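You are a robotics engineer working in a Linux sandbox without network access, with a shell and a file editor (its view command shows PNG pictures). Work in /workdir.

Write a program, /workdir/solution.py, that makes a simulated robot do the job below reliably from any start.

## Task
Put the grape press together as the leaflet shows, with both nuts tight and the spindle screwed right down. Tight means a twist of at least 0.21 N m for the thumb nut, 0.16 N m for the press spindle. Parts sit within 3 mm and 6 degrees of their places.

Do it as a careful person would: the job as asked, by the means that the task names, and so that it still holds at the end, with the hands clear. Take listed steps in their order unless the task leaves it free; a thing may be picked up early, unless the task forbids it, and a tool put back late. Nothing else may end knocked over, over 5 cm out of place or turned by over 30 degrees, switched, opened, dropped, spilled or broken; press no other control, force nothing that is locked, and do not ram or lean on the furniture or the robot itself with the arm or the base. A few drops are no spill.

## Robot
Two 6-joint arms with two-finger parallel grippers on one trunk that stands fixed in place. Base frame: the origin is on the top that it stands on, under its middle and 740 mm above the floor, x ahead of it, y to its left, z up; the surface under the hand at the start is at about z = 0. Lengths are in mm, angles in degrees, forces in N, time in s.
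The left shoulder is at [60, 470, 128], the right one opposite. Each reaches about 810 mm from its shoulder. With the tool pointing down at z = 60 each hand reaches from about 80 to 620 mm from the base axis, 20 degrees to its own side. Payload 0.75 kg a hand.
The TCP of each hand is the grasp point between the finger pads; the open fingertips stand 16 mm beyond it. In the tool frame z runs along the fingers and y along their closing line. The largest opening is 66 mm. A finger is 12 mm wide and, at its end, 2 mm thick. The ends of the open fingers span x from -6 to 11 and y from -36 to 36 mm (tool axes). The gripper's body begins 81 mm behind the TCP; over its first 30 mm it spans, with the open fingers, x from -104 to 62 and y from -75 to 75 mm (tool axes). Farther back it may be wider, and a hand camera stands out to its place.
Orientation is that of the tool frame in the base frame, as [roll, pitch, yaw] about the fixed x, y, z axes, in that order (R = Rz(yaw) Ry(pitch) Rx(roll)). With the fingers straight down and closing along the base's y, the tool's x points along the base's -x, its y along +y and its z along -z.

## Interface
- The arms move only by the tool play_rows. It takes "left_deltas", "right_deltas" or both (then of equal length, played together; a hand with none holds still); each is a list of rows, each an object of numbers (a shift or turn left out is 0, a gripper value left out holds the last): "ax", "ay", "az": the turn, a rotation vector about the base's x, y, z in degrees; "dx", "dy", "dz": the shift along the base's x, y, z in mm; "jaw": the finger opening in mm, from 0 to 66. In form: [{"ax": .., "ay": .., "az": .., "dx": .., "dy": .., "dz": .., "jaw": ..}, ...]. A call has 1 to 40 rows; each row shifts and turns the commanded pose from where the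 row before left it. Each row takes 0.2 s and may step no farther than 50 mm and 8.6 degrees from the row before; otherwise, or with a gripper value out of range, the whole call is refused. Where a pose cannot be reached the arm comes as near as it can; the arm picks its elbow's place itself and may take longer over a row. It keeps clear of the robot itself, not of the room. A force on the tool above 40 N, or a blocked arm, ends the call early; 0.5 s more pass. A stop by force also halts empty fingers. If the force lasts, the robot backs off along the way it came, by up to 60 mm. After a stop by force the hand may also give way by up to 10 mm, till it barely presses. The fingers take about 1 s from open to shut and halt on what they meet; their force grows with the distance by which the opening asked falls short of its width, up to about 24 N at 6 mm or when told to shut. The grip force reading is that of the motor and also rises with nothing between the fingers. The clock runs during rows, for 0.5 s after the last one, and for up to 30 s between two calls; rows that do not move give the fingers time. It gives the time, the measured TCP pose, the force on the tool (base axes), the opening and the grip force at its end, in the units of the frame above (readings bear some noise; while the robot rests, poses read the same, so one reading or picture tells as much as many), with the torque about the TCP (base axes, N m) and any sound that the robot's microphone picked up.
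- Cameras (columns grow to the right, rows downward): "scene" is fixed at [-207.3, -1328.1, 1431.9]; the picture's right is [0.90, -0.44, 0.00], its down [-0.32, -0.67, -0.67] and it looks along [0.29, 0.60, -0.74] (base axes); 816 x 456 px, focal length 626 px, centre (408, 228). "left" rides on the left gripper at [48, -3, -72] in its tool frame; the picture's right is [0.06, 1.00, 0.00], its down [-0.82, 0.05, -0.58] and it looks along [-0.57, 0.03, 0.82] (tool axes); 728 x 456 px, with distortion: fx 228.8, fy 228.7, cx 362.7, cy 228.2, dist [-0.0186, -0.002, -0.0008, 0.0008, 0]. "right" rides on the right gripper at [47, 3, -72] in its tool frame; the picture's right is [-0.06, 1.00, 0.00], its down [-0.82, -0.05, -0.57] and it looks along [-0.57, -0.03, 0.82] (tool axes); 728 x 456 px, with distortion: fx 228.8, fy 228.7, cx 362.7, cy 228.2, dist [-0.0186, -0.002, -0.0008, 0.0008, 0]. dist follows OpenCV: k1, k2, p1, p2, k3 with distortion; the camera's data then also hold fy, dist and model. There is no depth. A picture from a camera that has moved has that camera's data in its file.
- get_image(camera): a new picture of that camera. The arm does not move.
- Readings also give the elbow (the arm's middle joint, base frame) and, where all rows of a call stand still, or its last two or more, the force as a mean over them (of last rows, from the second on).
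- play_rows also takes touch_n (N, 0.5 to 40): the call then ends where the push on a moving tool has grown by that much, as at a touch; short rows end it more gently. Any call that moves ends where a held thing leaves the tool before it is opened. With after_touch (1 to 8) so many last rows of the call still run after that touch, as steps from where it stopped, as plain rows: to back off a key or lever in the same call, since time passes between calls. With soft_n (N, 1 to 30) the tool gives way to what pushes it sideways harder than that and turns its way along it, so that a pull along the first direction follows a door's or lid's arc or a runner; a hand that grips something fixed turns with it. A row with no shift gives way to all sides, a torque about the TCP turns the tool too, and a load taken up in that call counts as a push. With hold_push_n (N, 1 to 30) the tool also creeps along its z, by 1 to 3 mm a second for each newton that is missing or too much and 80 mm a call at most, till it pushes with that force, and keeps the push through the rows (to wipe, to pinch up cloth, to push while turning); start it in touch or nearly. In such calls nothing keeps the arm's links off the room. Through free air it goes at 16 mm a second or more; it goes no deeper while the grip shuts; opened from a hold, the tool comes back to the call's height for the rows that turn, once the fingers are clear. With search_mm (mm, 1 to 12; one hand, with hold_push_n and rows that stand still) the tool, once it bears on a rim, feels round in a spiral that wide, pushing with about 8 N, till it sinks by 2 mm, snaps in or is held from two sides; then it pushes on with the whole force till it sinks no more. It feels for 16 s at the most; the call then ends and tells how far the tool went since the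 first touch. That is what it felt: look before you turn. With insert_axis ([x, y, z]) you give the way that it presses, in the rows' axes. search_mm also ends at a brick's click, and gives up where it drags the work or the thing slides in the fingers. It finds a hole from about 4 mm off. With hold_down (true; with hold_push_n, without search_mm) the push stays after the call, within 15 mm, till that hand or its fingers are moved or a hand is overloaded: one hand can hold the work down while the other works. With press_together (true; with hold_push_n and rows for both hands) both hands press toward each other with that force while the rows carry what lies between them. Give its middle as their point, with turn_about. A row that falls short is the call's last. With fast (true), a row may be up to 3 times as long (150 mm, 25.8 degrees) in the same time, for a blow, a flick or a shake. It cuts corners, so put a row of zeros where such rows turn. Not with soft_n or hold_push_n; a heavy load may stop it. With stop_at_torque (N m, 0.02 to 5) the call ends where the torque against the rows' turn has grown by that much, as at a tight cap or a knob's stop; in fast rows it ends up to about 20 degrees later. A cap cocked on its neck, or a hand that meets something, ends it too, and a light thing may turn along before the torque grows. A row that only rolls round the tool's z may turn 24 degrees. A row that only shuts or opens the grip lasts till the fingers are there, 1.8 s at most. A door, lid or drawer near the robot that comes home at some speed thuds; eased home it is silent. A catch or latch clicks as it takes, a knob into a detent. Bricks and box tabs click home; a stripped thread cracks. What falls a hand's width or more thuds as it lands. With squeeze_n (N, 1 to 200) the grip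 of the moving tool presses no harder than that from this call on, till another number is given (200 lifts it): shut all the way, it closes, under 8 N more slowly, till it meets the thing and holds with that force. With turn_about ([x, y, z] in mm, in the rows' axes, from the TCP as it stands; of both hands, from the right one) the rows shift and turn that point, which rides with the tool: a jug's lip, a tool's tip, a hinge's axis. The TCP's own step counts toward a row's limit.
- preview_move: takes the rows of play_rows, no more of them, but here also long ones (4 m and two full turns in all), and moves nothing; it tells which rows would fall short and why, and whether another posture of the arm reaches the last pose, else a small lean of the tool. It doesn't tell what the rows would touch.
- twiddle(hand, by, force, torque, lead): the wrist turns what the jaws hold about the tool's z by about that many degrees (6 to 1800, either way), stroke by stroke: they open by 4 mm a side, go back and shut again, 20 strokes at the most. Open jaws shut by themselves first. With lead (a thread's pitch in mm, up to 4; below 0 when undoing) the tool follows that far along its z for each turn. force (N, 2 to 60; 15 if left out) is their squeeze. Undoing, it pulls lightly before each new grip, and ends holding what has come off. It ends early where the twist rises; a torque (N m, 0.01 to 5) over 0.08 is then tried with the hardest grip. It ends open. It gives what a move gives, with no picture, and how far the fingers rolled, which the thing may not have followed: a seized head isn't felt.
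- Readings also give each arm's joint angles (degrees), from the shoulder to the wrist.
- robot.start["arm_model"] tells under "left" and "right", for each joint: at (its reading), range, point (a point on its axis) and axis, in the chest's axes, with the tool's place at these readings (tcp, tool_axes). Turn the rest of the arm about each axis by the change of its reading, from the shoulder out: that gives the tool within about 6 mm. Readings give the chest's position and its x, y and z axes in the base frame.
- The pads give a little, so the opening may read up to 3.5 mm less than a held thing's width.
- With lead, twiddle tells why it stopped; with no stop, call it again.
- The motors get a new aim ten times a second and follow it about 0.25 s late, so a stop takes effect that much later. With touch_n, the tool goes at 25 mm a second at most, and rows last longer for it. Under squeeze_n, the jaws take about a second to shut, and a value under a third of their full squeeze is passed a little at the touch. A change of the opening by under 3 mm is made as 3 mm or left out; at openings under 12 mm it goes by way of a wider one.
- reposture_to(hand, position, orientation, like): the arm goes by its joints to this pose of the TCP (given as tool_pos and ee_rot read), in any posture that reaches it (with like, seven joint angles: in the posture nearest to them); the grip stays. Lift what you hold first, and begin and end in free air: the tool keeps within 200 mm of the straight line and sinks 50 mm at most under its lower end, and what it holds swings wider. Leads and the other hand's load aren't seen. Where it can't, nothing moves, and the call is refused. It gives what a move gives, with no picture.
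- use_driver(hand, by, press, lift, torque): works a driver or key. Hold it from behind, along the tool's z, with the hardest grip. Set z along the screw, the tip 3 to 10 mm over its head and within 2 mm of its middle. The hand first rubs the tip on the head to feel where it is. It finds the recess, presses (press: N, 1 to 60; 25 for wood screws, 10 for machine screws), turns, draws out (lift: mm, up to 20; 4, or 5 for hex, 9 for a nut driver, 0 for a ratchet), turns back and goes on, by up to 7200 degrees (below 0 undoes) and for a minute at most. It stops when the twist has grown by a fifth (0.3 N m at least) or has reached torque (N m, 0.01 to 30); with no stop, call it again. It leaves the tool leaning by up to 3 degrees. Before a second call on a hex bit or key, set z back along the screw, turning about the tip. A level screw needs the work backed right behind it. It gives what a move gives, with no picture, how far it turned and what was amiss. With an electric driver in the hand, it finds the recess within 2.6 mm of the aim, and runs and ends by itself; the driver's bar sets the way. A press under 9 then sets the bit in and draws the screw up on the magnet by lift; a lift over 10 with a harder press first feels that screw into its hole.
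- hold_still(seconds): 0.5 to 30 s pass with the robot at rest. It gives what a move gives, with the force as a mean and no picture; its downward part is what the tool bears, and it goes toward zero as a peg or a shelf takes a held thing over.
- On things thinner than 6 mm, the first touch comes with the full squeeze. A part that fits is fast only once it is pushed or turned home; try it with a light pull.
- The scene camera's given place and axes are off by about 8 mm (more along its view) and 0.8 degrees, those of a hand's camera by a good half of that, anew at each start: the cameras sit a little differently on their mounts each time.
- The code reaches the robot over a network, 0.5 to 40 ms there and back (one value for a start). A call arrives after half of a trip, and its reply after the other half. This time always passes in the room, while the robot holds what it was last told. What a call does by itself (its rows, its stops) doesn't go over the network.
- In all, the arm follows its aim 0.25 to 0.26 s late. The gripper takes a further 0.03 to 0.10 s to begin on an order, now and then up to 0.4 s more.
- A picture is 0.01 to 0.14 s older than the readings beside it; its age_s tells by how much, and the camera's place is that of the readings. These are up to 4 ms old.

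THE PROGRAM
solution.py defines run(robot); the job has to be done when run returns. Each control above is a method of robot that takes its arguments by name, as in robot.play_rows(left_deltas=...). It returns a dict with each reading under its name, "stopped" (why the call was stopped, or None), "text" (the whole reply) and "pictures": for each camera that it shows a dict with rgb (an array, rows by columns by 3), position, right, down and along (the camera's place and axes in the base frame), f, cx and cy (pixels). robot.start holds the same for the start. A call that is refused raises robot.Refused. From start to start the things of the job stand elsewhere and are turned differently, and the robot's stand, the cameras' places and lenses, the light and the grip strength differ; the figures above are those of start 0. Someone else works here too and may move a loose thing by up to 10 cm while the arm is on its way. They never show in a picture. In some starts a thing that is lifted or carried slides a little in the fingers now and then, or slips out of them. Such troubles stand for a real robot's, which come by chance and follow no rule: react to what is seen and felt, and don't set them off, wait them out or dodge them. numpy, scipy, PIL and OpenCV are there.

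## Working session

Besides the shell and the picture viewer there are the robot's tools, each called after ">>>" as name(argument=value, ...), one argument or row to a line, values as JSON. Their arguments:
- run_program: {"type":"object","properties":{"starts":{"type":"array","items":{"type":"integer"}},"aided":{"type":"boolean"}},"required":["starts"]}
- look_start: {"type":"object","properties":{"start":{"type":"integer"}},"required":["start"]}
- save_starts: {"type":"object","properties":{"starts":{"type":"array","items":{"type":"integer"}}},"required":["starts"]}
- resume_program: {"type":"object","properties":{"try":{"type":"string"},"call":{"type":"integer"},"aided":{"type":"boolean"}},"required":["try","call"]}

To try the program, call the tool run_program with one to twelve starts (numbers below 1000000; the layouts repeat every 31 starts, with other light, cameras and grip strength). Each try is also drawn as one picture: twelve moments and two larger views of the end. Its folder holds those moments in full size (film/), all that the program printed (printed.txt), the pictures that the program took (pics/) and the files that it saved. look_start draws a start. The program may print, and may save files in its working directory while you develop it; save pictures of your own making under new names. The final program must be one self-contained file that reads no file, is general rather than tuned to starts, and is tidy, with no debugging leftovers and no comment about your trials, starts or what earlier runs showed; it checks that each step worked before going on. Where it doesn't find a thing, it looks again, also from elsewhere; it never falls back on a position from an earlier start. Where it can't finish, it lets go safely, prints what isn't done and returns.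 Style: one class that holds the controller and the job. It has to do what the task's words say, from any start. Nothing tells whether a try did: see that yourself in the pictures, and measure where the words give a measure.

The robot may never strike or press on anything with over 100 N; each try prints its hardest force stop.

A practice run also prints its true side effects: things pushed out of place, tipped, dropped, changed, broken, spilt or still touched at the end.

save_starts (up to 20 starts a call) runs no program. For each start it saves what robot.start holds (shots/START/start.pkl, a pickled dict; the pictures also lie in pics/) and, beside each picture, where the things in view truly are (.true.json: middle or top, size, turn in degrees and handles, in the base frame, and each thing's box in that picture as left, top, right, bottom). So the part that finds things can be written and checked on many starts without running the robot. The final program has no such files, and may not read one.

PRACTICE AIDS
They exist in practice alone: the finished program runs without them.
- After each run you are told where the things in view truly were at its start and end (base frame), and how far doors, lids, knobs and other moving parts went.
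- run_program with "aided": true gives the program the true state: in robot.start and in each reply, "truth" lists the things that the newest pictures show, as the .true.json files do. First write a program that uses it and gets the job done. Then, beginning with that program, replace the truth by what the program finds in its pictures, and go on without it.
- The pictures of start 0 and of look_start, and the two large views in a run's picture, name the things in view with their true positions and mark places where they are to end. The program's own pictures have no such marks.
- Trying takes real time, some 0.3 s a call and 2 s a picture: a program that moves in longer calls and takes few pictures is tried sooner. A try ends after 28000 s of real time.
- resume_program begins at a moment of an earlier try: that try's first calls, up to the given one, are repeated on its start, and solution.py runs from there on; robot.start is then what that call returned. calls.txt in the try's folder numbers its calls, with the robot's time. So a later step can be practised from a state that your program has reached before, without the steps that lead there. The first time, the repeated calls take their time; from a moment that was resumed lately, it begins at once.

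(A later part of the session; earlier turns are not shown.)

```bash
cd /workdir/src; cat f_move.py g_look.py
```

```text
class Assembler:
    """Drives both arms, keeps track of the things on the table and does the job."""
    least_lean = 0

    def __init__(self, robot):
        self.robot, self.random = robot, np.random.default_rng(1)
        self.things, self.pan = [], None
        self.unknown = [box((100, 800), (-700, 700), (0, 195)), box((640, 900), (-450, 450), (0, 270))]   # yet to be seen
        self.arms = {side: Record(side=side, outward=np.sign(pose[1, 3]), calibration=np.zeros(21), lead=LEAD.copy(),
                                  aim=None, sure=False, held=None, grip=None, parked=False, watching=False)
                     for side, pose in SHOULDER.items()}
        self.sense(robot.start)
        for arm in self.arms.values():
            picture = robot.start["pictures"][arm.side]
            camera = frame(picture["position"])
            camera[:3, :3] = Rotation.from_matrix(np.c_[picture["right"], picture["down"], picture["along"]]).as_matrix()
            arm.mount = inverse(links(arm.side, arm.joints)[2]) @ camera

    # ------------------------------------------------------------ moving

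    def sense(self, reply):
        for side, arm in self.arms.items():
            reading = frame(reply[f"{side}_tool_pos"])
            reading[:3, :3] = Rotation.from_euler("xyz", reply[f"{side}_ee_rot"], degrees=True).as_matrix()
            arm.joints, arm.gap, arm.torque = solve(side, reading), reply[f"{side}_finger_gap"], reply[f"{side}_ft_torque"]
        return reply

    def tool(self, arm, joints=None):
        return true_links(arm.side, arm.joints if joints is None else joints, arm.calibration)[2]

    def posture(self, arm, tool, give=0.0, point=PAD):
        """The joints that put the tool at this pose, or None. To reach it, it may lean by give about its point."""
        spot = carry(tool, point)
        outward = shift(*spot) @ about(2, heading(spot - SHOULDER[arm.side][:3, 3]))
        for lean in np.linspace(0, give, int(np.ceil(give / 2)) + 1):
            joints = solve(arm.side, shift(*-arm.calibration[12:15]) @ outward @ about(1, -lean) @ inverse(outward) @ tool)
            joints -= joint_errors(joints, arm.calibration)
            if joint_room(arm.side, joints) >= 0:
                return joints
        return None

    def reaching(self, arm, tool, give=0.0, point=PAD):
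        if (joints := self.posture(arm, tool, give, point)) is None:
            raise Setback("a place is out of reach")
        return joints

    def other(self, arm):
        return self.arms["left" if arm.side == "right" else "right"]

    def leads(self, arm, joints):
        heavy = arm.held is not None and arm.held.name not in ("stave", "thumb nut")
        return arm.lead + (LEAD_PER_MM + heavy * LOAD_PER_MM) * apart(links(arm.side, joints)[2], SHOULDER[arm.side])

    def idle_aim(self, arm):
        """The aim that leaves the arm where it is."""
        return np.clip(arm.joints + self.leads(arm, arm.joints).mean(0), JOINT_LOW[arm.side] - 0.5, JOINT_HIGH[arm.side] + 0.5)

    def take_aim(self, arm):
        """Makes the commanded pose known again, by commanding the one that the arm is in. For free air only."""
        aim = self.idle_aim(arm)
        pose = links(arm.side, aim)[2]
        try:
            self.sense(self.robot.reposture_to(hand=arm.side, position=pose[:3, 3].tolist(), orientation=Rotation.from_matrix(
                pose[:3, :3]).as_euler("xyz", degrees=True).tolist()))
        except self.robot.Refused:
            arm.aim = aim if arm.aim is None else arm.aim
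        else:
            arm.aim, arm.sure = aim, True

    def send(self, arm, aims, **options):
        """Commands the joints to these aims, one a row; tells whether the rows ran to their end."""
        rows, command = [], links(arm.side, arm.aim)[2]
        for aim in aims:
            more, command = rows_between(command, links(arm.side, aim)[2])
            rows += more
        arm.aim = solve(arm.side, command)
        for first in range(0, len(rows), 40):
            reply = self.sense(self.robot.play_rows(**{f"{arm.side}_deltas": rows[first:first + 40]}, **options))
            if reply["stopped"] or "out of reach" in reply["text"]:
                arm.aim, arm.sure = arm.joints.copy(), False
                return False
        return True

    def play(self, arm, path, learn=False, **options):
        """Takes the joints along a path. Each joint's aim leads it by its friction and by its sag."""
        resting, aims, way = arm.joints.copy(), [arm.aim], np.zeros(6)
        for joints in path:
            go, (back, on) = np.abs(joints - resting) > SMALLEST_TURN, self.leads(arm, joints)
            way[go], resting[go] = np.sign(joints - resting)[go], joints[go]
            aims.append(np.where(go, joints + np.where(way > 0, on, back), aims[-1]))
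        ran = self.send(arm, aims[1:], **options)
        if ran and learn:
            lesson = np.array([way < 0, way > 0]) * np.clip(resting - arm.joints, -1, 1)
            arm.lead = LEAD + np.clip(0.9 * (arm.lead - LEAD) + 0.45 * lesson, -1.5, 1.5)
        return ran

    def relax(self, arm):
        """Stops pressing on what the hand touches."""
        self.send(arm, [self.idle_aim(arm)])

    def paced(self, arm, start, goal, step):
        """The shares of a way, one for each row, at so many mm a row, with a gentle start and end."""
        tools = links(arm.side, np.linspace(start, goal, 9))[2]
        moves = twist(inverse(tools[:-1]) @ tools[1:])
        count = int(np.ceil(max(length(moves[:, :3]).sum() / step, length(moves[:, 3:]).sum() / 7, 1)))
        if count < 3:
            return np.linspace(0, 1, count + 1)[1:]
        return np.r_[np.linspace(0.5 / count, 1 - 0.5 / count, count), 1 - 0.12 / count, 1]

    def glide(self, arm, goal, step=12.0):
        """Moves the tool in a straight line to these joints."""
        ends = links(arm.side, [arm.joints, goal])[2]
        return self.play(arm, [solve(arm.side, between(*ends, share)) for share in self.paced(arm, arm.joints, goal, step)])

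    def spare_wrist(self, arm, joints, point, slack):
        """The joints, but with wrist joints left alone that are within slack, since they move in jerks.

        The first three joints make up for it at the tool's point."""
        spared = np.where((np.abs(joints - arm.joints) < slack) & (np.arange(6) > 2), arm.joints, joints)
        for _ in range(3):
            spots = carry(self.tool(arm, spared + 0.01 * np.eye(4, 6, -1)), point)
            spared[:3] += np.linalg.solve((spots[1:] - spots[0]).T / 0.01, carry(self.tool(arm, joints), point) - spots[0])
        return spared if joint_room(arm.side, spared) > -0.6 else joints

    def settle(self, arm, joints, tolerance=1.5, point=PAD):
        for _ in range(4):
            goal = self.spare_wrist(arm, joints, point, 1.0)
            if (goal[3:] == arm.joints[3:]).all() and length(
                    carry(self.tool(arm, goal), point) - carry(self.tool(arm), point)) < tolerance:
                break
            self.play(arm, [goal], learn=True)

    def set_jaw(self, arm, opening, **options):
        if abs(opening - arm.gap) > 2:
            self.sense(self.robot.play_rows(**{f"{arm.side}_deltas": [{"jaw": float(opening)}]}, **options))

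    # ------------------------------------------------------------ keeping clear

    def solids(self, without=()):
        return [solid for thing in self.things if not thing.lost and all(thing is not other for other in without)
                for solid in placed(thing.pose, thing.shape.solids)]

    def obstacles(self, arm, without=()):
        """All but the table that the arm has to keep clear of. The wall on the left stands beyond the parts."""
        wall = max([590] + [carry(thing.pose, thing.shape.edges[:, :3])[:, 1].max() + 45 for thing in self.things])
        return (self.solids([*without, arm.held]) + ROBOT + self.unknown + [box((-400, 1200), (wall, 1000), (0, 1200))])

    def other_arm(self, arm):
        other = self.other(arm)
        elbow, _, tool = true_links(other.side, other.joints, other.calibration)
        return [box((-40, 340), (-40, 40), (-40, 40), elbow)] + placed(tool, hand_solids(other.gap))

    def clearance(self, arm, joints, solids):
        elbow, _, tool = true_links(arm.side, joints, arm.calibration)
        balls = hand_balls(round(arm.gap))
        if arm.held:
            balls = np.vstack([balls, skin(placed(arm.grip, arm.held.shape.solids))])
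        return np.minimum(room(tool, balls, solids), room(elbow, FOREARM_BALLS, solids))

    def route(self, arm, goal):
        """Postures through which the arm gets to these joints with room to spare, or None."""
        solids, start = self.obstacles(arm) + self.other_arm(arm), arm.joints
        ends = self.tool(arm, np.array([start, goal]))[:, :3, 3]
        spare = self.clearance(arm, np.array([start, goal]), solids) - 1.5
        checked = {}

        def free(a, b):
            if (key := (a.tobytes(), b.tobytes())) not in checked:
                path = np.linspace(a, b, len(self.paced(arm, a, b, 14)) * 3 // 2 + 2)
                away = length(self.tool(arm, path)[:, None, :3, 3] - ends)
                needed = np.minimum((spare + 0.2 * away).min(1), 24)
                checked[key] = all((self.clearance(arm, path[k::4], solids) >= needed[k::4]).all() for k in (2, 0, 1, 3)
                                   if k < len(path))
            return checked[key]

        def raised(joints, angle):
            return np.clip(joints + angle * np.array([0, -1, 0, 0, 0.5, 0]), JOINT_LOW[arm.side], JOINT_HIGH[arm.side])

        def detours():
            for up, down in sorted(product((0, 6, 12, 20, 30, 42), repeat=2), key=sum):
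                yield [raised(joints, angle) for joints, angle in ((start, up), (goal, down)) if angle]
            for _ in range(150):
                yield [raised(joints + self.random.normal(size=6) * (6, 6, 12, 0, 10, 15), self.random.uniform(0, 35))
                       for joints in (start, goal)]

        for vias in detours():
            stops = [start, *vias, goal]
            legs = list(zip(stops, stops[1:]))
            if all(free(a, b) for a, b in legs[::2] + legs[1::2]):
                return stops
        return None

    def travel(self, arm, goal):
        """Goes through free air to these joints, after the other arm has made way."""
        if not (self.other(arm).parked or self.other(arm).watching or arm.watching):
            self.park(self.other(arm))
        if not arm.sure:
            self.take_aim(arm)
        stops = self.route(arm, goal)
        if stops is None:
            raise Setback("no free way for the arm")
        arm.parked = False
        path = [a + share * (b - a) for a, b in zip(stops, stops[1:]) for share in self.paced(arm, a, b, 32)]
        if not self.play(arm, path, learn=True):
            raise Setback("the arm was stopped on its way")

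    def park(self, arm):
        arm.parked = True
        try:
            self.travel(arm, self.posture(arm, shift(290, 420 * arm.outward, 300) @ pointing(-15 * arm.outward)))
        except Setback:
            arm.parked = False
            raise
        arm.parked = True

    # ------------------------------------------------------------ seeing

    def snap(self, arm):
        picture = self.robot.get_image(camera=arm.side)["pictures"][arm.side]
        return Record(arm=arm, picture=picture, joints=arm.joints, gap=arm.gap)

    def view(self, shot):
        arm, tool = shot.arm, self.tool(shot.arm, shot.joints)
        return make_view(shot.picture, tool @ arm.mount @ frame(arm.calibration[15:18], arm.calibration[18:]), tool, shot.gap)

    def vantage(self, arm, target, distance, swing=0, lean=0, roll=0):
        """Joints from which the camera sees the target, as near to the asked side, lean and roll as can be."""
        facing = heading(np.subtract(target[:2], SHOULDER[arm.side][:2, 3])) + swing
        solids = self.obstacles(arm)
        trials = product((0, 10, -10, 20, -20, 32, -32, 44), (0, 45, -45, 90, -90), (0, 40, 80, 130))
        for more, turn, back in sorted(trials, key=lambda trial: np.abs(trial) @ (1, 0.2, 0.3)):
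            joints = self.posture(arm, camera_on(target, distance + back, pointing(facing + turn, lean + more) @ about(2, roll)))
            if joints is not None and self.clearance(arm, joints, solids) > 25:
                return joints
        raise Setback("no place to look from")

    def look_at(self, arm, target, distance, **stance):
        self.travel(arm, self.vantage(arm, np.array(target, float), distance, **stance))
        return self.snap(arm)

    def survey(self, arm, y):
        """Pictures of a strip of the table on this arm's side."""
        shots = []
        for x in (90, 260, 430, 590):
            with suppress(Setback):
                swing = -heading((x - 60, arm.outward * (y - 470)))
                shots.append(self.look_at(arm, (x, arm.outward * y, 0), 400, swing=swing, lean=(x - 260) / 20))
        return shots

    def calibrate(self, shots):
        """Works out how the arms and their cameras are truly bent, from the fingertips and from views of the pan."""
        mounts, sightings, pan = {side: arm.mount for side, arm in self.arms.items()}, [], None

        def update():
            nonlocal pan
            calibrations, pan = calibrated(mounts, sightings)
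            for side, arm in self.arms.items():
                arm.calibration = calibrations[side]

        def learn(shot, known):
            view = self.view(shot)
            guesses = [pan] if known else likely_places(view, PAN, 3 if pan is None else 1)
            if pan is not None:
                guesses = [shift(*guess[:3, 3]) @ level(shift(*-pan[:3, 3]) @ pan) for guess in guesses]
            result = max((best_fit(view, PAN, guess, LOOSE, 20) for guess in guesses), key=merit, default=NO_FIT)
            if result.match < 0.55 or result.share < 0.45:
                return False
            sightings.append((shot.arm.side, shot.joints, *sighting(view, result)))
            update()
            return True

        for arm in self.arms.values():
            best = NO_FIT
            for shot in (shot for shot in shots if shot.arm is arm and best.match < 0.85):
                view = self.view(shot)
                view.free[:] = True
                result = best_fit(view, finger_shape(shot.gap), self.tool(arm, shot.joints), (6, 6, 6, 0.3, 0.3, 0.3), 60, enough=0.9)
                if result.match > best.match:
                    best, seen = result, sighting(view, result)
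            if best.match > 0.5:
                sightings.append((arm.side, None, *seen))
        of_fingers, useful = len(sightings), []
        for arm in self.arms.values():
            good = []
            for swing, lean, roll, distance in PAN_VIEWS:
                with suppress(Setback):
                    middle = (340, -30) if pan is None else pan[:2, 3]
                    shot = self.look_at(arm, (*middle, RING_TOP), distance, swing=swing, lean=lean, roll=roll)
                    good += [shot] * learn(shot, len(good) > 2)
                if len(good) == 8:
                    break
            if len(good) < 4:
                raise Setback("the pan was not found")
            useful += good
        if turn := right_way_round(map(self.view, useful), pan):
            pan = pan @ about(2, turn)
            sightings[of_fingers:] = [(shot.arm.side, shot.joints, *sighting(view, best_fit(view, PAN, pan, LOOSE, 6)))
                                      for shot in useful for view in [self.view(shot)]]
            update()
        self.pan = self.add("pan", PAN, pan)

    def add(self, name, own, pose, base=None):
        self.things.append(Record(name=name, shape=own, pose=pose, base=base, firm=base is not None, rest=np.eye(4), lost=False))
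        return self.things[-1]

    def relocate(self, thing, pose):
        """Moves a thing in the mind, with all that stands on it."""
        change = pose @ inverse(thing.pose)
        for member in self.things:
            if member is thing or member.base is thing:
                member.pose = change @ member.pose

    def behold(self, view, thing, doubt=3.0, tries=4, others=()):
        """Fits a thing that stands on the table, with all that is firm on it; gives the fit, or None if it is not seen."""
        members = [member for member in self.things if member is thing or member.base is thing and member.firm]
        ground = thing.pose @ inverse(thing.rest)
        own = joined([(member.shape, inverse(ground) @ member.pose) for member in members])
        tipping = 5.0 if thing.shape is SPINDLE else max(0.7, doubt / 8)
        result = best_fit(view, own, level(ground), (doubt, doubt, max(2.5, doubt / 2), tipping, tipping, doubt / 2), tries,
                          self.solids(members) + list(others))
        if result.match < (0.42 if thing.shape is SPINDLE else 0.52) or result.share < 0.12:
            return None
        result.pose = result.pose @ thing.rest
        return result

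    def observe(self, view, thing, doubt=3.0, tries=4):
        if result := self.behold(view, thing, doubt, tries):
            self.relocate(thing, result.pose)
        return result

    def stand_by(self, arm, spot):
        """Has the other hand's camera watch this spot from the side."""
        watcher = self.other(arm)
        facing, solids = heading(spot - SHOULDER[watcher.side][:3, 3]), self.obstacles(watcher) + self.other_arm(watcher)
        points = spot + 30 * np.array(list(product((-1, 1), repeat=3)))
        stances = []
        for swing, lean, distance in product(range(-75, 76, 15), (35, 45, 55, 65), (250, 290, 330)):
            tool = camera_on(spot, distance, pointing(facing + swing, lean))
            joints = self.posture(watcher, tool)
            if joints is not None and self.clearance(watcher, joints, solids) > 29:
                blind = hidden(carry(tool, (48, 0, -72)), points, self.other_arm(watcher)).mean()
                stances.append((100 * blind + abs(swing) / 6 + abs(lean - 55) / 3 + distance / 8, joints))
        watcher.watching = True
        for _, joints in sorted(stances, key=lambda stance: stance[0])[:4]:
            with suppress(Setback):
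                return self.travel(watcher, joints)
        watcher.watching = False

    def candidates(self, shots, own, others):
        results = [best_fit(view, own, guess, (15, 15, 3, 1, 1, 10), 3, others)
                   for view in map(self.view, shots) for guess in likely_places(view, own, 3, others)]
        chosen = []
        for result in sorted(results, key=merit, reverse=True):
            if merit(result) > 0.25 and all(apart(result.pose, other.pose) > 20 for other in chosen):
                chosen.append(result)
        return chosen

    def nearest_arm(self, pose):
        return self.arms["left" if pose[1, 3] > 0 else "right"]

    def outlooks(self, arm, first):
        """Sets of pictures in which to search: the first ones, then strips of the table, from this arm's side on."""
        yield from first
        for side, y in product((arm, self.other(arm)), (330, 140, 520)):
            yield self.survey(side, y)

    def confirm(self, own, guess, others):
        """Looks closely at a shape that seems to be on the table; gives its pose if it is there."""
        distance = 240 + 0.6 * np.ptp(own.edges[:, :3], axis=0).max()
        with suppress(Setback):
            view = self.view(self.look_at(self.nearest_arm(guess), carry(guess, (0, 0, own.patch[1])), distance))
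            guesses = [guess] + [place for place in likely_places(view, own, 3, others) if apart(place, guess) < 60]
            result = max((best_fit(view, own, place, (10, 10, 3, 2, 2, 10), 5, others) for place in guesses), key=merit)
            if merit(result) > (0.5 if own is LYING_SPINDLE else 0.6) and abs(result.pose[2, 3]) < 9:
                return result.pose
        return None

    def find(self, arm, looks, first, without=()):
        """Finds one of these shapes on the table, most likely on this arm's side; gives the shape and its pose."""
        others = self.solids(without)
        for shots in self.outlooks(arm, first):
            found = [(merit(result) + 0.1 * (self.nearest_arm(result.pose) is arm), own, result.pose)
                     for own in looks for result in self.candidates(shots, own, others)]
            for _, own, guess in sorted(found, key=lambda item: -item[0])[:3]:
                if (pose := self.confirm(own, guess, others)) is not None:
                    return own, pose
        return None, None
```

```bash
cd /workdir/src; cat h_handle.py
```

```text
    # ------------------------------------------------------------ planning a grasp

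    def headroom(self, thing, pose, depth):
        """How far a thing has to be over this pose to be well clear of all around it."""
        rises = np.arange(depth + 22, depth + 130, 8.0)
        free = room(np.array([shift(z=rise) @ pose for rise in rises]), skin(thing.shape.solids), self.solids([thing])) > 14
        return rises[free.argmax()] if free.any() else rises[-1]

    def effort(self, arm, tool, width, depth, rise, solids):
        """How awkward it is to have the tool here, to draw it back and to lift it; infinite if it cannot be done."""
        poses = [tool, shift(z=depth + 8) @ tool, tool @ shift(z=-30), shift(z=rise) @ tool]
        postures = []
        for pose, give in zip(poses, (0, 0, 4, (rise - depth) / 7)):
            postures.append(self.posture(arm, pose, give))
            if postures[-1] is None:
                return np.inf
        balls, postures = hand_balls(width + 8), np.array(postures)
        poses = np.array(poses + [tool @ shift(z=-15), shift(z=rise / 2) @ tool])
        space = min(room(poses, balls, solids, table=False).min(), room(tool, balls[balls[:, 2] < -20], []),
                    room(links(arm.side, postures)[0], FOREARM_BALLS, solids).min() - 8)
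        if space < 1.5 or room(tool, balls, []) < 0:
            return np.inf
        strain = max(0, 14 - joint_room(arm.side, postures[:2]).min()) / 6 + abs(postures[0, 3]) / 60 + abs(postures[0, 5]) / 200
        return strain + max(0, 10 - space) / 2.5

    def efforts(self, thing, pose, depth=0.0, steepest=90, arms=None):
        """For each arm and grasp that can have the thing at this pose: the least effort and the thing's turn for it."""
        table, rise = {}, self.headroom(thing, pose, depth)
        for arm in arms or self.arms.values():
            solids = self.obstacles(arm, [thing])
            solids = [solid for solid in solids if gaps(pose[None, :3, 3], [solid], 400)[0] < 400]
            for number, hold in enumerate(thing.shape.grasps if apart(pose, SHOULDER[arm.side]) < 860 else ()):
                if abs(hold.lean) <= steepest:
                    turns = np.arange(0, 360, thing.shape.period or 15)
                    costs = [self.effort(arm, pose @ about(2, turn) @ hold.pose, hold.width, depth, rise, solids) for turn in turns]
                    if min(costs) < np.inf:
                        table[arm.side, number] = min(costs) + hold.cost / 2, turns[np.argmin(costs)]
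        return table

    def pair(self, thing, picks, places, place):
        """The easiest way to take the thing to a place with one grasp, or None."""
        key = min(picks.keys() & places.keys(), key=lambda key: picks[key][0] + places[key][0], default=None)
        if key is None:
            return None
        hold, (first, turn), (second, final) = thing.shape.grasps[key[1]], picks[key], places[key]
        return Record(arm=self.arms[key[0]], thing=thing, hold=about(2, turn) @ hold.pose, width=hold.width, cost=first + second,
                      place=target(place.base, place.seat @ about(2, final - turn), place.depth), placing=second)

    def grounded(self, thing):
        """The thing's pose, but right on the table if that is where it lies."""
        ground = thing.pose @ inverse(thing.rest)
        return level(ground) @ thing.rest if thing.base is None and abs(ground[2, 3]) < 9 and tilt(ground) < 6 else thing.pose

    def picks(self, thing):
        return self.efforts(thing, self.grounded(thing), 0 if thing.base is None else 22)

    def places(self, thing, place):
        return self.efforts(thing, seat_of(place), place.depth, place.steepest)

    def resting_places(self, thing, sides):
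        """Places where the thing can be put down for a while in reach of these arms, the best first."""
        if thing.shape is STAVE:
            slots = [target(rack, slot, 19.5) for rack in self.named("rack") for slot in SLOTS]
            slots = [slot for slot in slots if all(other is thing or apart(other.pose, seat_of(slot)) > 15 for other in self.named("stave"))]
            return sorted(slots, key=lambda slot: apart(seat_of(slot), thing.pose))
        yaws = np.arange(0, 360 if thing.shape is SPINDLE else thing.shape.period or 1, 45)
        spots = [(x, y) for x, y in product(range(170, 520, 30), range(-510, 451, 30))
                 if all(240 < length(np.subtract((x, y), SHOULDER[side][:2, 3])) < 680 for side in sides)]
        poses = np.array([shift(x, y) @ about(2, yaw) @ looks_of(thing.shape)[0].rest for (x, y), yaw in product(spots, yaws)])
        space = room(poses, skin(thing.shape.solids)[::3], self.solids([thing]) + ROBOT, table=False)
        reach = np.max([np.abs(length(poses[:, :2, 3] - SHOULDER[side][:2, 3]) - 420) for side in sides], axis=0)
        order = np.argsort(reach / 6 - np.minimum(space, 60) + self.random.uniform(0, 15, len(poses)))
        return [target(None, pose, 0) for pose in poses[order[space[order] > 22][:40]]]

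    def stopover(self, thing, picks, places, place):
        """A plan that sets the thing down where a second grasp can take it on to its place."""
        sides, plans = {side for side, _ in picks} | {side for side, _ in places}, []
        for stop in self.resting_places(thing, sides) if picks and places else ():
            there = self.efforts(thing, seat_of(stop), stop.depth, arms=[self.arms[side] for side in sides])
            first, second = self.pair(thing, picks, there, stop), self.pair(thing, there, places, place)
            if first and second:
                first.cost += second.cost
                plans.append(first)
            if len(plans) == 4:
                break
        return min(plans, key=lambda plan: plan.cost, default=None)

    # ------------------------------------------------------------ taking hold and letting go

    def inspect(self, arm, thing, tool):
        """Looks at a thing from just behind where the tool is or will be; tells whether the thing is there."""
        spot, turn, solids = carry(tool, PAD), shift(*-tool[:3, 3]) @ tool, self.obstacles(arm)
        for distance in np.arange(140, 260, 20) + 0.25 * np.ptp(thing.shape.edges[:, :3], axis=0).max():
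            joints = self.posture(arm, camera_on(spot, distance, turn), 14)
            if joints is not None and self.clearance(arm, joints, solids) > 14:
                break
        else:
            joints = self.vantage(arm, spot, 220)
        self.travel(arm, joints)
        view = self.view(self.snap(arm))
        if thing.base is None:
            return self.observe(view, thing, 8, 10)
        if not self.observe(view, thing.base, 3 if thing.base is self.pan else 8, 8) and thing.base is not self.pan:
            return False
        return self.behold_member(view, thing)

    def behold_member(self, view, thing):
        """Fits a thing that stands in or on another, and may not be right down; tells whether it is seen."""
        results = [(best_fit(view, thing.shape, shift(z=rise) @ thing.pose, (1, 1, 1 + rise / 7, 2, 2, 2), 4, self.solids([thing])), rise)
                   for rise in (0, 6, 13)]
        result, _ = max(results, key=lambda item: item[0].match - 0.06 * (item[1] > 0))
        if result.match > 0.42:
            thing.pose = result.pose
        return result.match > 0.42

    def backed_off(self, arm, tool, thing):
        """The joints with the tool drawn back along itself till the fingers are clear of the thing."""
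        poses = np.array([tool @ shift(z=-back) for back in range(20, 70, 6)])
        free = room(poses, hand_balls(round(arm.gap)), placed(thing.pose, thing.shape.solids), table=False) > 11
        for pose in poses[free.argmax() if free.any() else -1::-1]:
            if (joints := self.posture(arm, pose, 10)) is not None:
                return joints
        raise Setback("the hand cannot draw back")

    def approach(self, arm, thing, hold, width):
        """Brings the open fingers to just short of the thing."""
        tool, solids = thing.pose @ hold, self.obstacles(arm, [thing])
        self.set_jaw(arm, next((width + more for more in (18, 14, 11) if room(tool, hand_balls(width + more), solids, table=False) > 4
                                and room(self.grounded(thing) @ hold, hand_balls(width + more), []) > 0.5), width + 8))
        before = self.backed_off(arm, tool, thing)
        self.travel(arm, before)
        self.settle(arm, before, 2.0)

    def last_look(self, arm, thing):
        """Tells whether the thing is still before the fingers, and betters its pose."""
        result = best_fit(self.view(self.snap(arm)), thing.shape, thing.pose, (1.5, 1.5, 1, 0.7, 0.7, 1.5), 6, self.solids([thing]),
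                          enough=0.55)
        if there := result.match > 0.42:
            thing.pose = result.pose
        return there

    def reach_round(self, arm, thing, hold):
        """Puts the open fingers round the thing; gives the joints that they came from."""
        tool, before = thing.pose @ hold, arm.joints
        goal = self.reaching(arm, tool, 3)
        self.glide(arm, goal, 8)
        self.settle(arm, goal, 1.3)
        if length(carry(self.tool(arm), PAD) - carry(tool, PAD)) > 4.5:
            self.glide(arm, before)
            raise Setback(f"the fingers did not get round the {thing.name}")
        return before

    def holds(self, arm):
        return arm.width - 5.5 < arm.gap < arm.width + 4

    def pick(self, plan):
        arm, thing, expected = plan.arm, plan.thing, plan.thing.pose
        for _ in range(2):
            if not self.inspect(arm, thing, thing.pose @ plan.hold):
                self.search(thing)
            if apart(thing.pose, expected) > 15 or length(twist(inverse(expected) @ thing.pose)[3:]) > 12:
                raise Setback(f"the {thing.name} has moved")
            self.approach(arm, thing, plan.hold, plan.width)
            if self.last_look(arm, thing):
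                break
        before = self.reach_round(arm, thing, plan.hold)
        off = twist(shift(*-PAD) @ inverse(self.tool(arm)) @ thing.pose @ plan.hold @ shift(*PAD))
        arm.width = plan.width
        self.relax(arm)
        self.set_jaw(arm, 0)
        if not self.holds(arm):
            self.set_jaw(arm, min(plan.width + 10, WIDE))
            self.glide(arm, before)
            raise Setback(f"the grip on the {thing.name} failed")
        rise = self.headroom(thing, thing.pose, 0 if thing.base is None else 22)
        off *= (1, 0, 1, thing.shape is SPINDLE, 1, 0)
        arm.grip = arm.first_grip = shift(*PAD) @ frame(off[:3], off[3:]) @ shift(*-PAD) @ inverse(plan.hold)
        arm.held, thing.base = thing, None
        start = self.tool(arm) @ arm.grip
        if not self.glide(arm, self.carrying(arm, start, rise, rise / 4), 9):
            raise Setback(f"the {thing.name} did not come free")

    def release(self, arm):
        thing = arm.held
        thing.pose = self.tool(arm) @ arm.grip
        self.relax(arm)
        self.set_jaw(arm, arm.width + 8)
        arm.held = None
        self.glide(arm, self.backed_off(arm, self.tool(arm), thing), 8)

    # ------------------------------------------------------------ putting a part in its place

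    def carrying(self, arm, pose, height, give=3.0):
        """The joints that have the held thing so high over this pose."""
        joints = self.posture(arm, shift(z=height) @ pose @ inverse(arm.grip), give, arm.grip[:3, 3])
        if joints is None:
            raise Setback(f"the place for the {arm.held.name} is out of reach")
        return joints

    def in_hand(self, arm, view):
        """Fits the held thing in the hand's own picture."""
        tool, thing = self.tool(arm), arm.held
        spread = np.array((2, 0.8, 1.5, 5 if thing.name in ("spindle", "hoop") else 1.5, 3, 1.5))
        pivot, others = inverse(arm.first_grip) @ shift(*PAD), self.solids([thing])
        result = best_fit(view, thing.shape, tool @ arm.first_grip, spread, 4, others, pivot)
        if result.match < 0.62:
            slid = best_fit(view, thing.shape, tool @ arm.grip, spread * (3, 1, 4, 2, 3, 1), 25, others, pivot)
            if slid.match > result.match + 0.1:
                result, arm.first_grip = slid, inverse(tool) @ slid.pose
        if result.match < 0.35:
            result = Record(pose=tool @ arm.grip, frame=tool @ arm.grip @ pivot, doubt=np.diag(np.square(2 * spread)))
        return result

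    def sight(self, arm, base):
        """Sees how the held thing sits in the fingers and where its base is; tells whether the base was seen."""
        if not self.holds(arm):
            raise Setback(f"the {arm.held.name} slipped out of the fingers")
        view, thing, watcher = self.view(self.snap(arm)), arm.held, self.other(arm)
        part = self.in_hand(arm, view)
        thing.pose = part.pose
        own = base and (self.observe(view, base) or self.observe(view, base, 10, 20))
        if base and watcher.watching:
            view, hand = self.view(self.snap(watcher)), self.other_arm(watcher)
            if again := self.behold(view, base, 12, 12, hand):
                own = own or Record(pose=base.pose, frame=base.pose, doubt=np.diag(np.square((6, 6, 4, 1, 1, 1))))
                change = again.pose @ inverse(base.pose)
                seen = best_fit(view, thing.shape, change @ thing.pose, (8, 8, 8, 8, 8, 8), 20,
                                placed(change, self.solids([thing]) + hand))
                if seen.match > 0.5:
                    thing.pose, pose = fused(part, own, seen, again)
                    self.relocate(base, pose)
        arm.grip = inverse(self.tool(arm)) @ thing.pose
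        return base is None or own is not None

    def dip_per_mm(self, arm):
        return np.degrees(1 / apart(self.tool(arm) @ arm.grip, SHOULDER[arm.side]))

    def line_up(self, arm, joints):
        """Gets the held thing a few mm over where these joints have it, so that the shoulder alone can dip it there.

        Gives the joints at the end of that dip."""
        tip = arm.grip[:3, 3]
        for attempt in range(12):
            goal = self.spare_wrist(arm, joints, tip, 1.0 if attempt < 3 else 2.5)
            dipped, hover = arm.joints.copy(), goal.copy()
            dipped[1], height = goal[1], (goal[1] - arm.joints[1]) / self.dip_per_mm(arm)
            miss = apart(self.tool(arm, dipped) @ arm.grip, self.tool(arm, goal) @ arm.grip)
            if (goal[3:] == arm.joints[3:]).all() and miss < 0.45 + 0.04 * attempt and 1 < height < 14:
                break
            hover[1] = arm.joints[1] if 3 < height < 12 else goal[1] - 7 * self.dip_per_mm(arm)
            self.play(arm, [hover], learn=True)
        return goal

    def dip(self, arm, angle):
        """Turns the shoulder alone."""
        goal = arm.joints.copy()
        goal[1] = angle
        return self.play(arm, np.linspace(arm.joints, goal, 5)[1:])

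    def height_over(self, arm, place):
        return (self.tool(arm) @ arm.grip)[2, 3] - seat_of(place)[2, 3]

    def enter(self, arm, place):
        """Lines the held thing up over its seat by sight and dips it, again and again, until it goes in."""
        for attempt in range(14):
            stray = self.random.normal(size=2) * np.clip(0.3 * (attempt - 1), 0, 1.5)
            if attempt == 2:
                self.stand_by(arm, carry(seat_of(place), (0, 0, place.depth)))
            for _ in range(3):
                before = self.tool(arm)
                self.sight(arm, place.base)
                goal = self.line_up(arm, self.carrying(arm, shift(*stray) @ seat_of(place), place.depth))
                change = twist(inverse(before @ arm.grip) @ self.tool(arm) @ arm.grip)
                if length(change[:2]) < 4 and length(change[3:]) < 2:
                    break
            for push in (7, 12):
                self.dip(arm, goal[1] + push * self.dip_per_mm(arm))
                if self.height_over(arm, place) < place.depth - 4.5:
                    return
            self.dip(arm, goal[1] - 7 * self.dip_per_mm(arm))
        raise Setback(f"the {arm.held.name} does not go in")

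    def press_home(self, arm, place):
        for push in (3, 9):
            start = self.tool(arm) @ arm.grip
            goal = self.carrying(arm, shift(*start[:2, 3] - seat_of(place)[:2, 3]) @ seat_of(place), -push, 6)
            self.glide(arm, self.spare_wrist(arm, goal, arm.grip[:3, 3], 1.2), 5)
            if self.height_over(arm, place) < 1.5:
                break

    def hover(self, arm, place):
        """Carries the held thing to just over its place."""
        rise = self.headroom(arm.held, seat_of(place), place.depth)
        give = (rise - place.depth) / 5 + 3
        self.travel(arm, self.carrying(arm, seat_of(place), rise, give))
        if not self.sight(arm, place.base):
            place.base.lost = True
            raise Setback(f"the {place.base.name} is not where it was")
        if rise > place.depth + 30:
            self.settle(arm, self.carrying(arm, seat_of(place), rise, give), 2.0, arm.grip[:3, 3])
        self.glide(arm, self.carrying(arm, seat_of(place), place.depth + 9, 5), 9)

    def put(self, arm, place):
        thing = arm.held
        self.hover(arm, place)
        if place.depth:
            self.enter(arm, place)
        self.press_home(arm, place)
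        self.release(arm)
        self.other(arm).watching = False
        thing.base, thing.firm, thing.pose = place.base, False, seat_of(place)
        if place.base is None:
            thing.rest = looks_of(thing.shape)[0].rest
```

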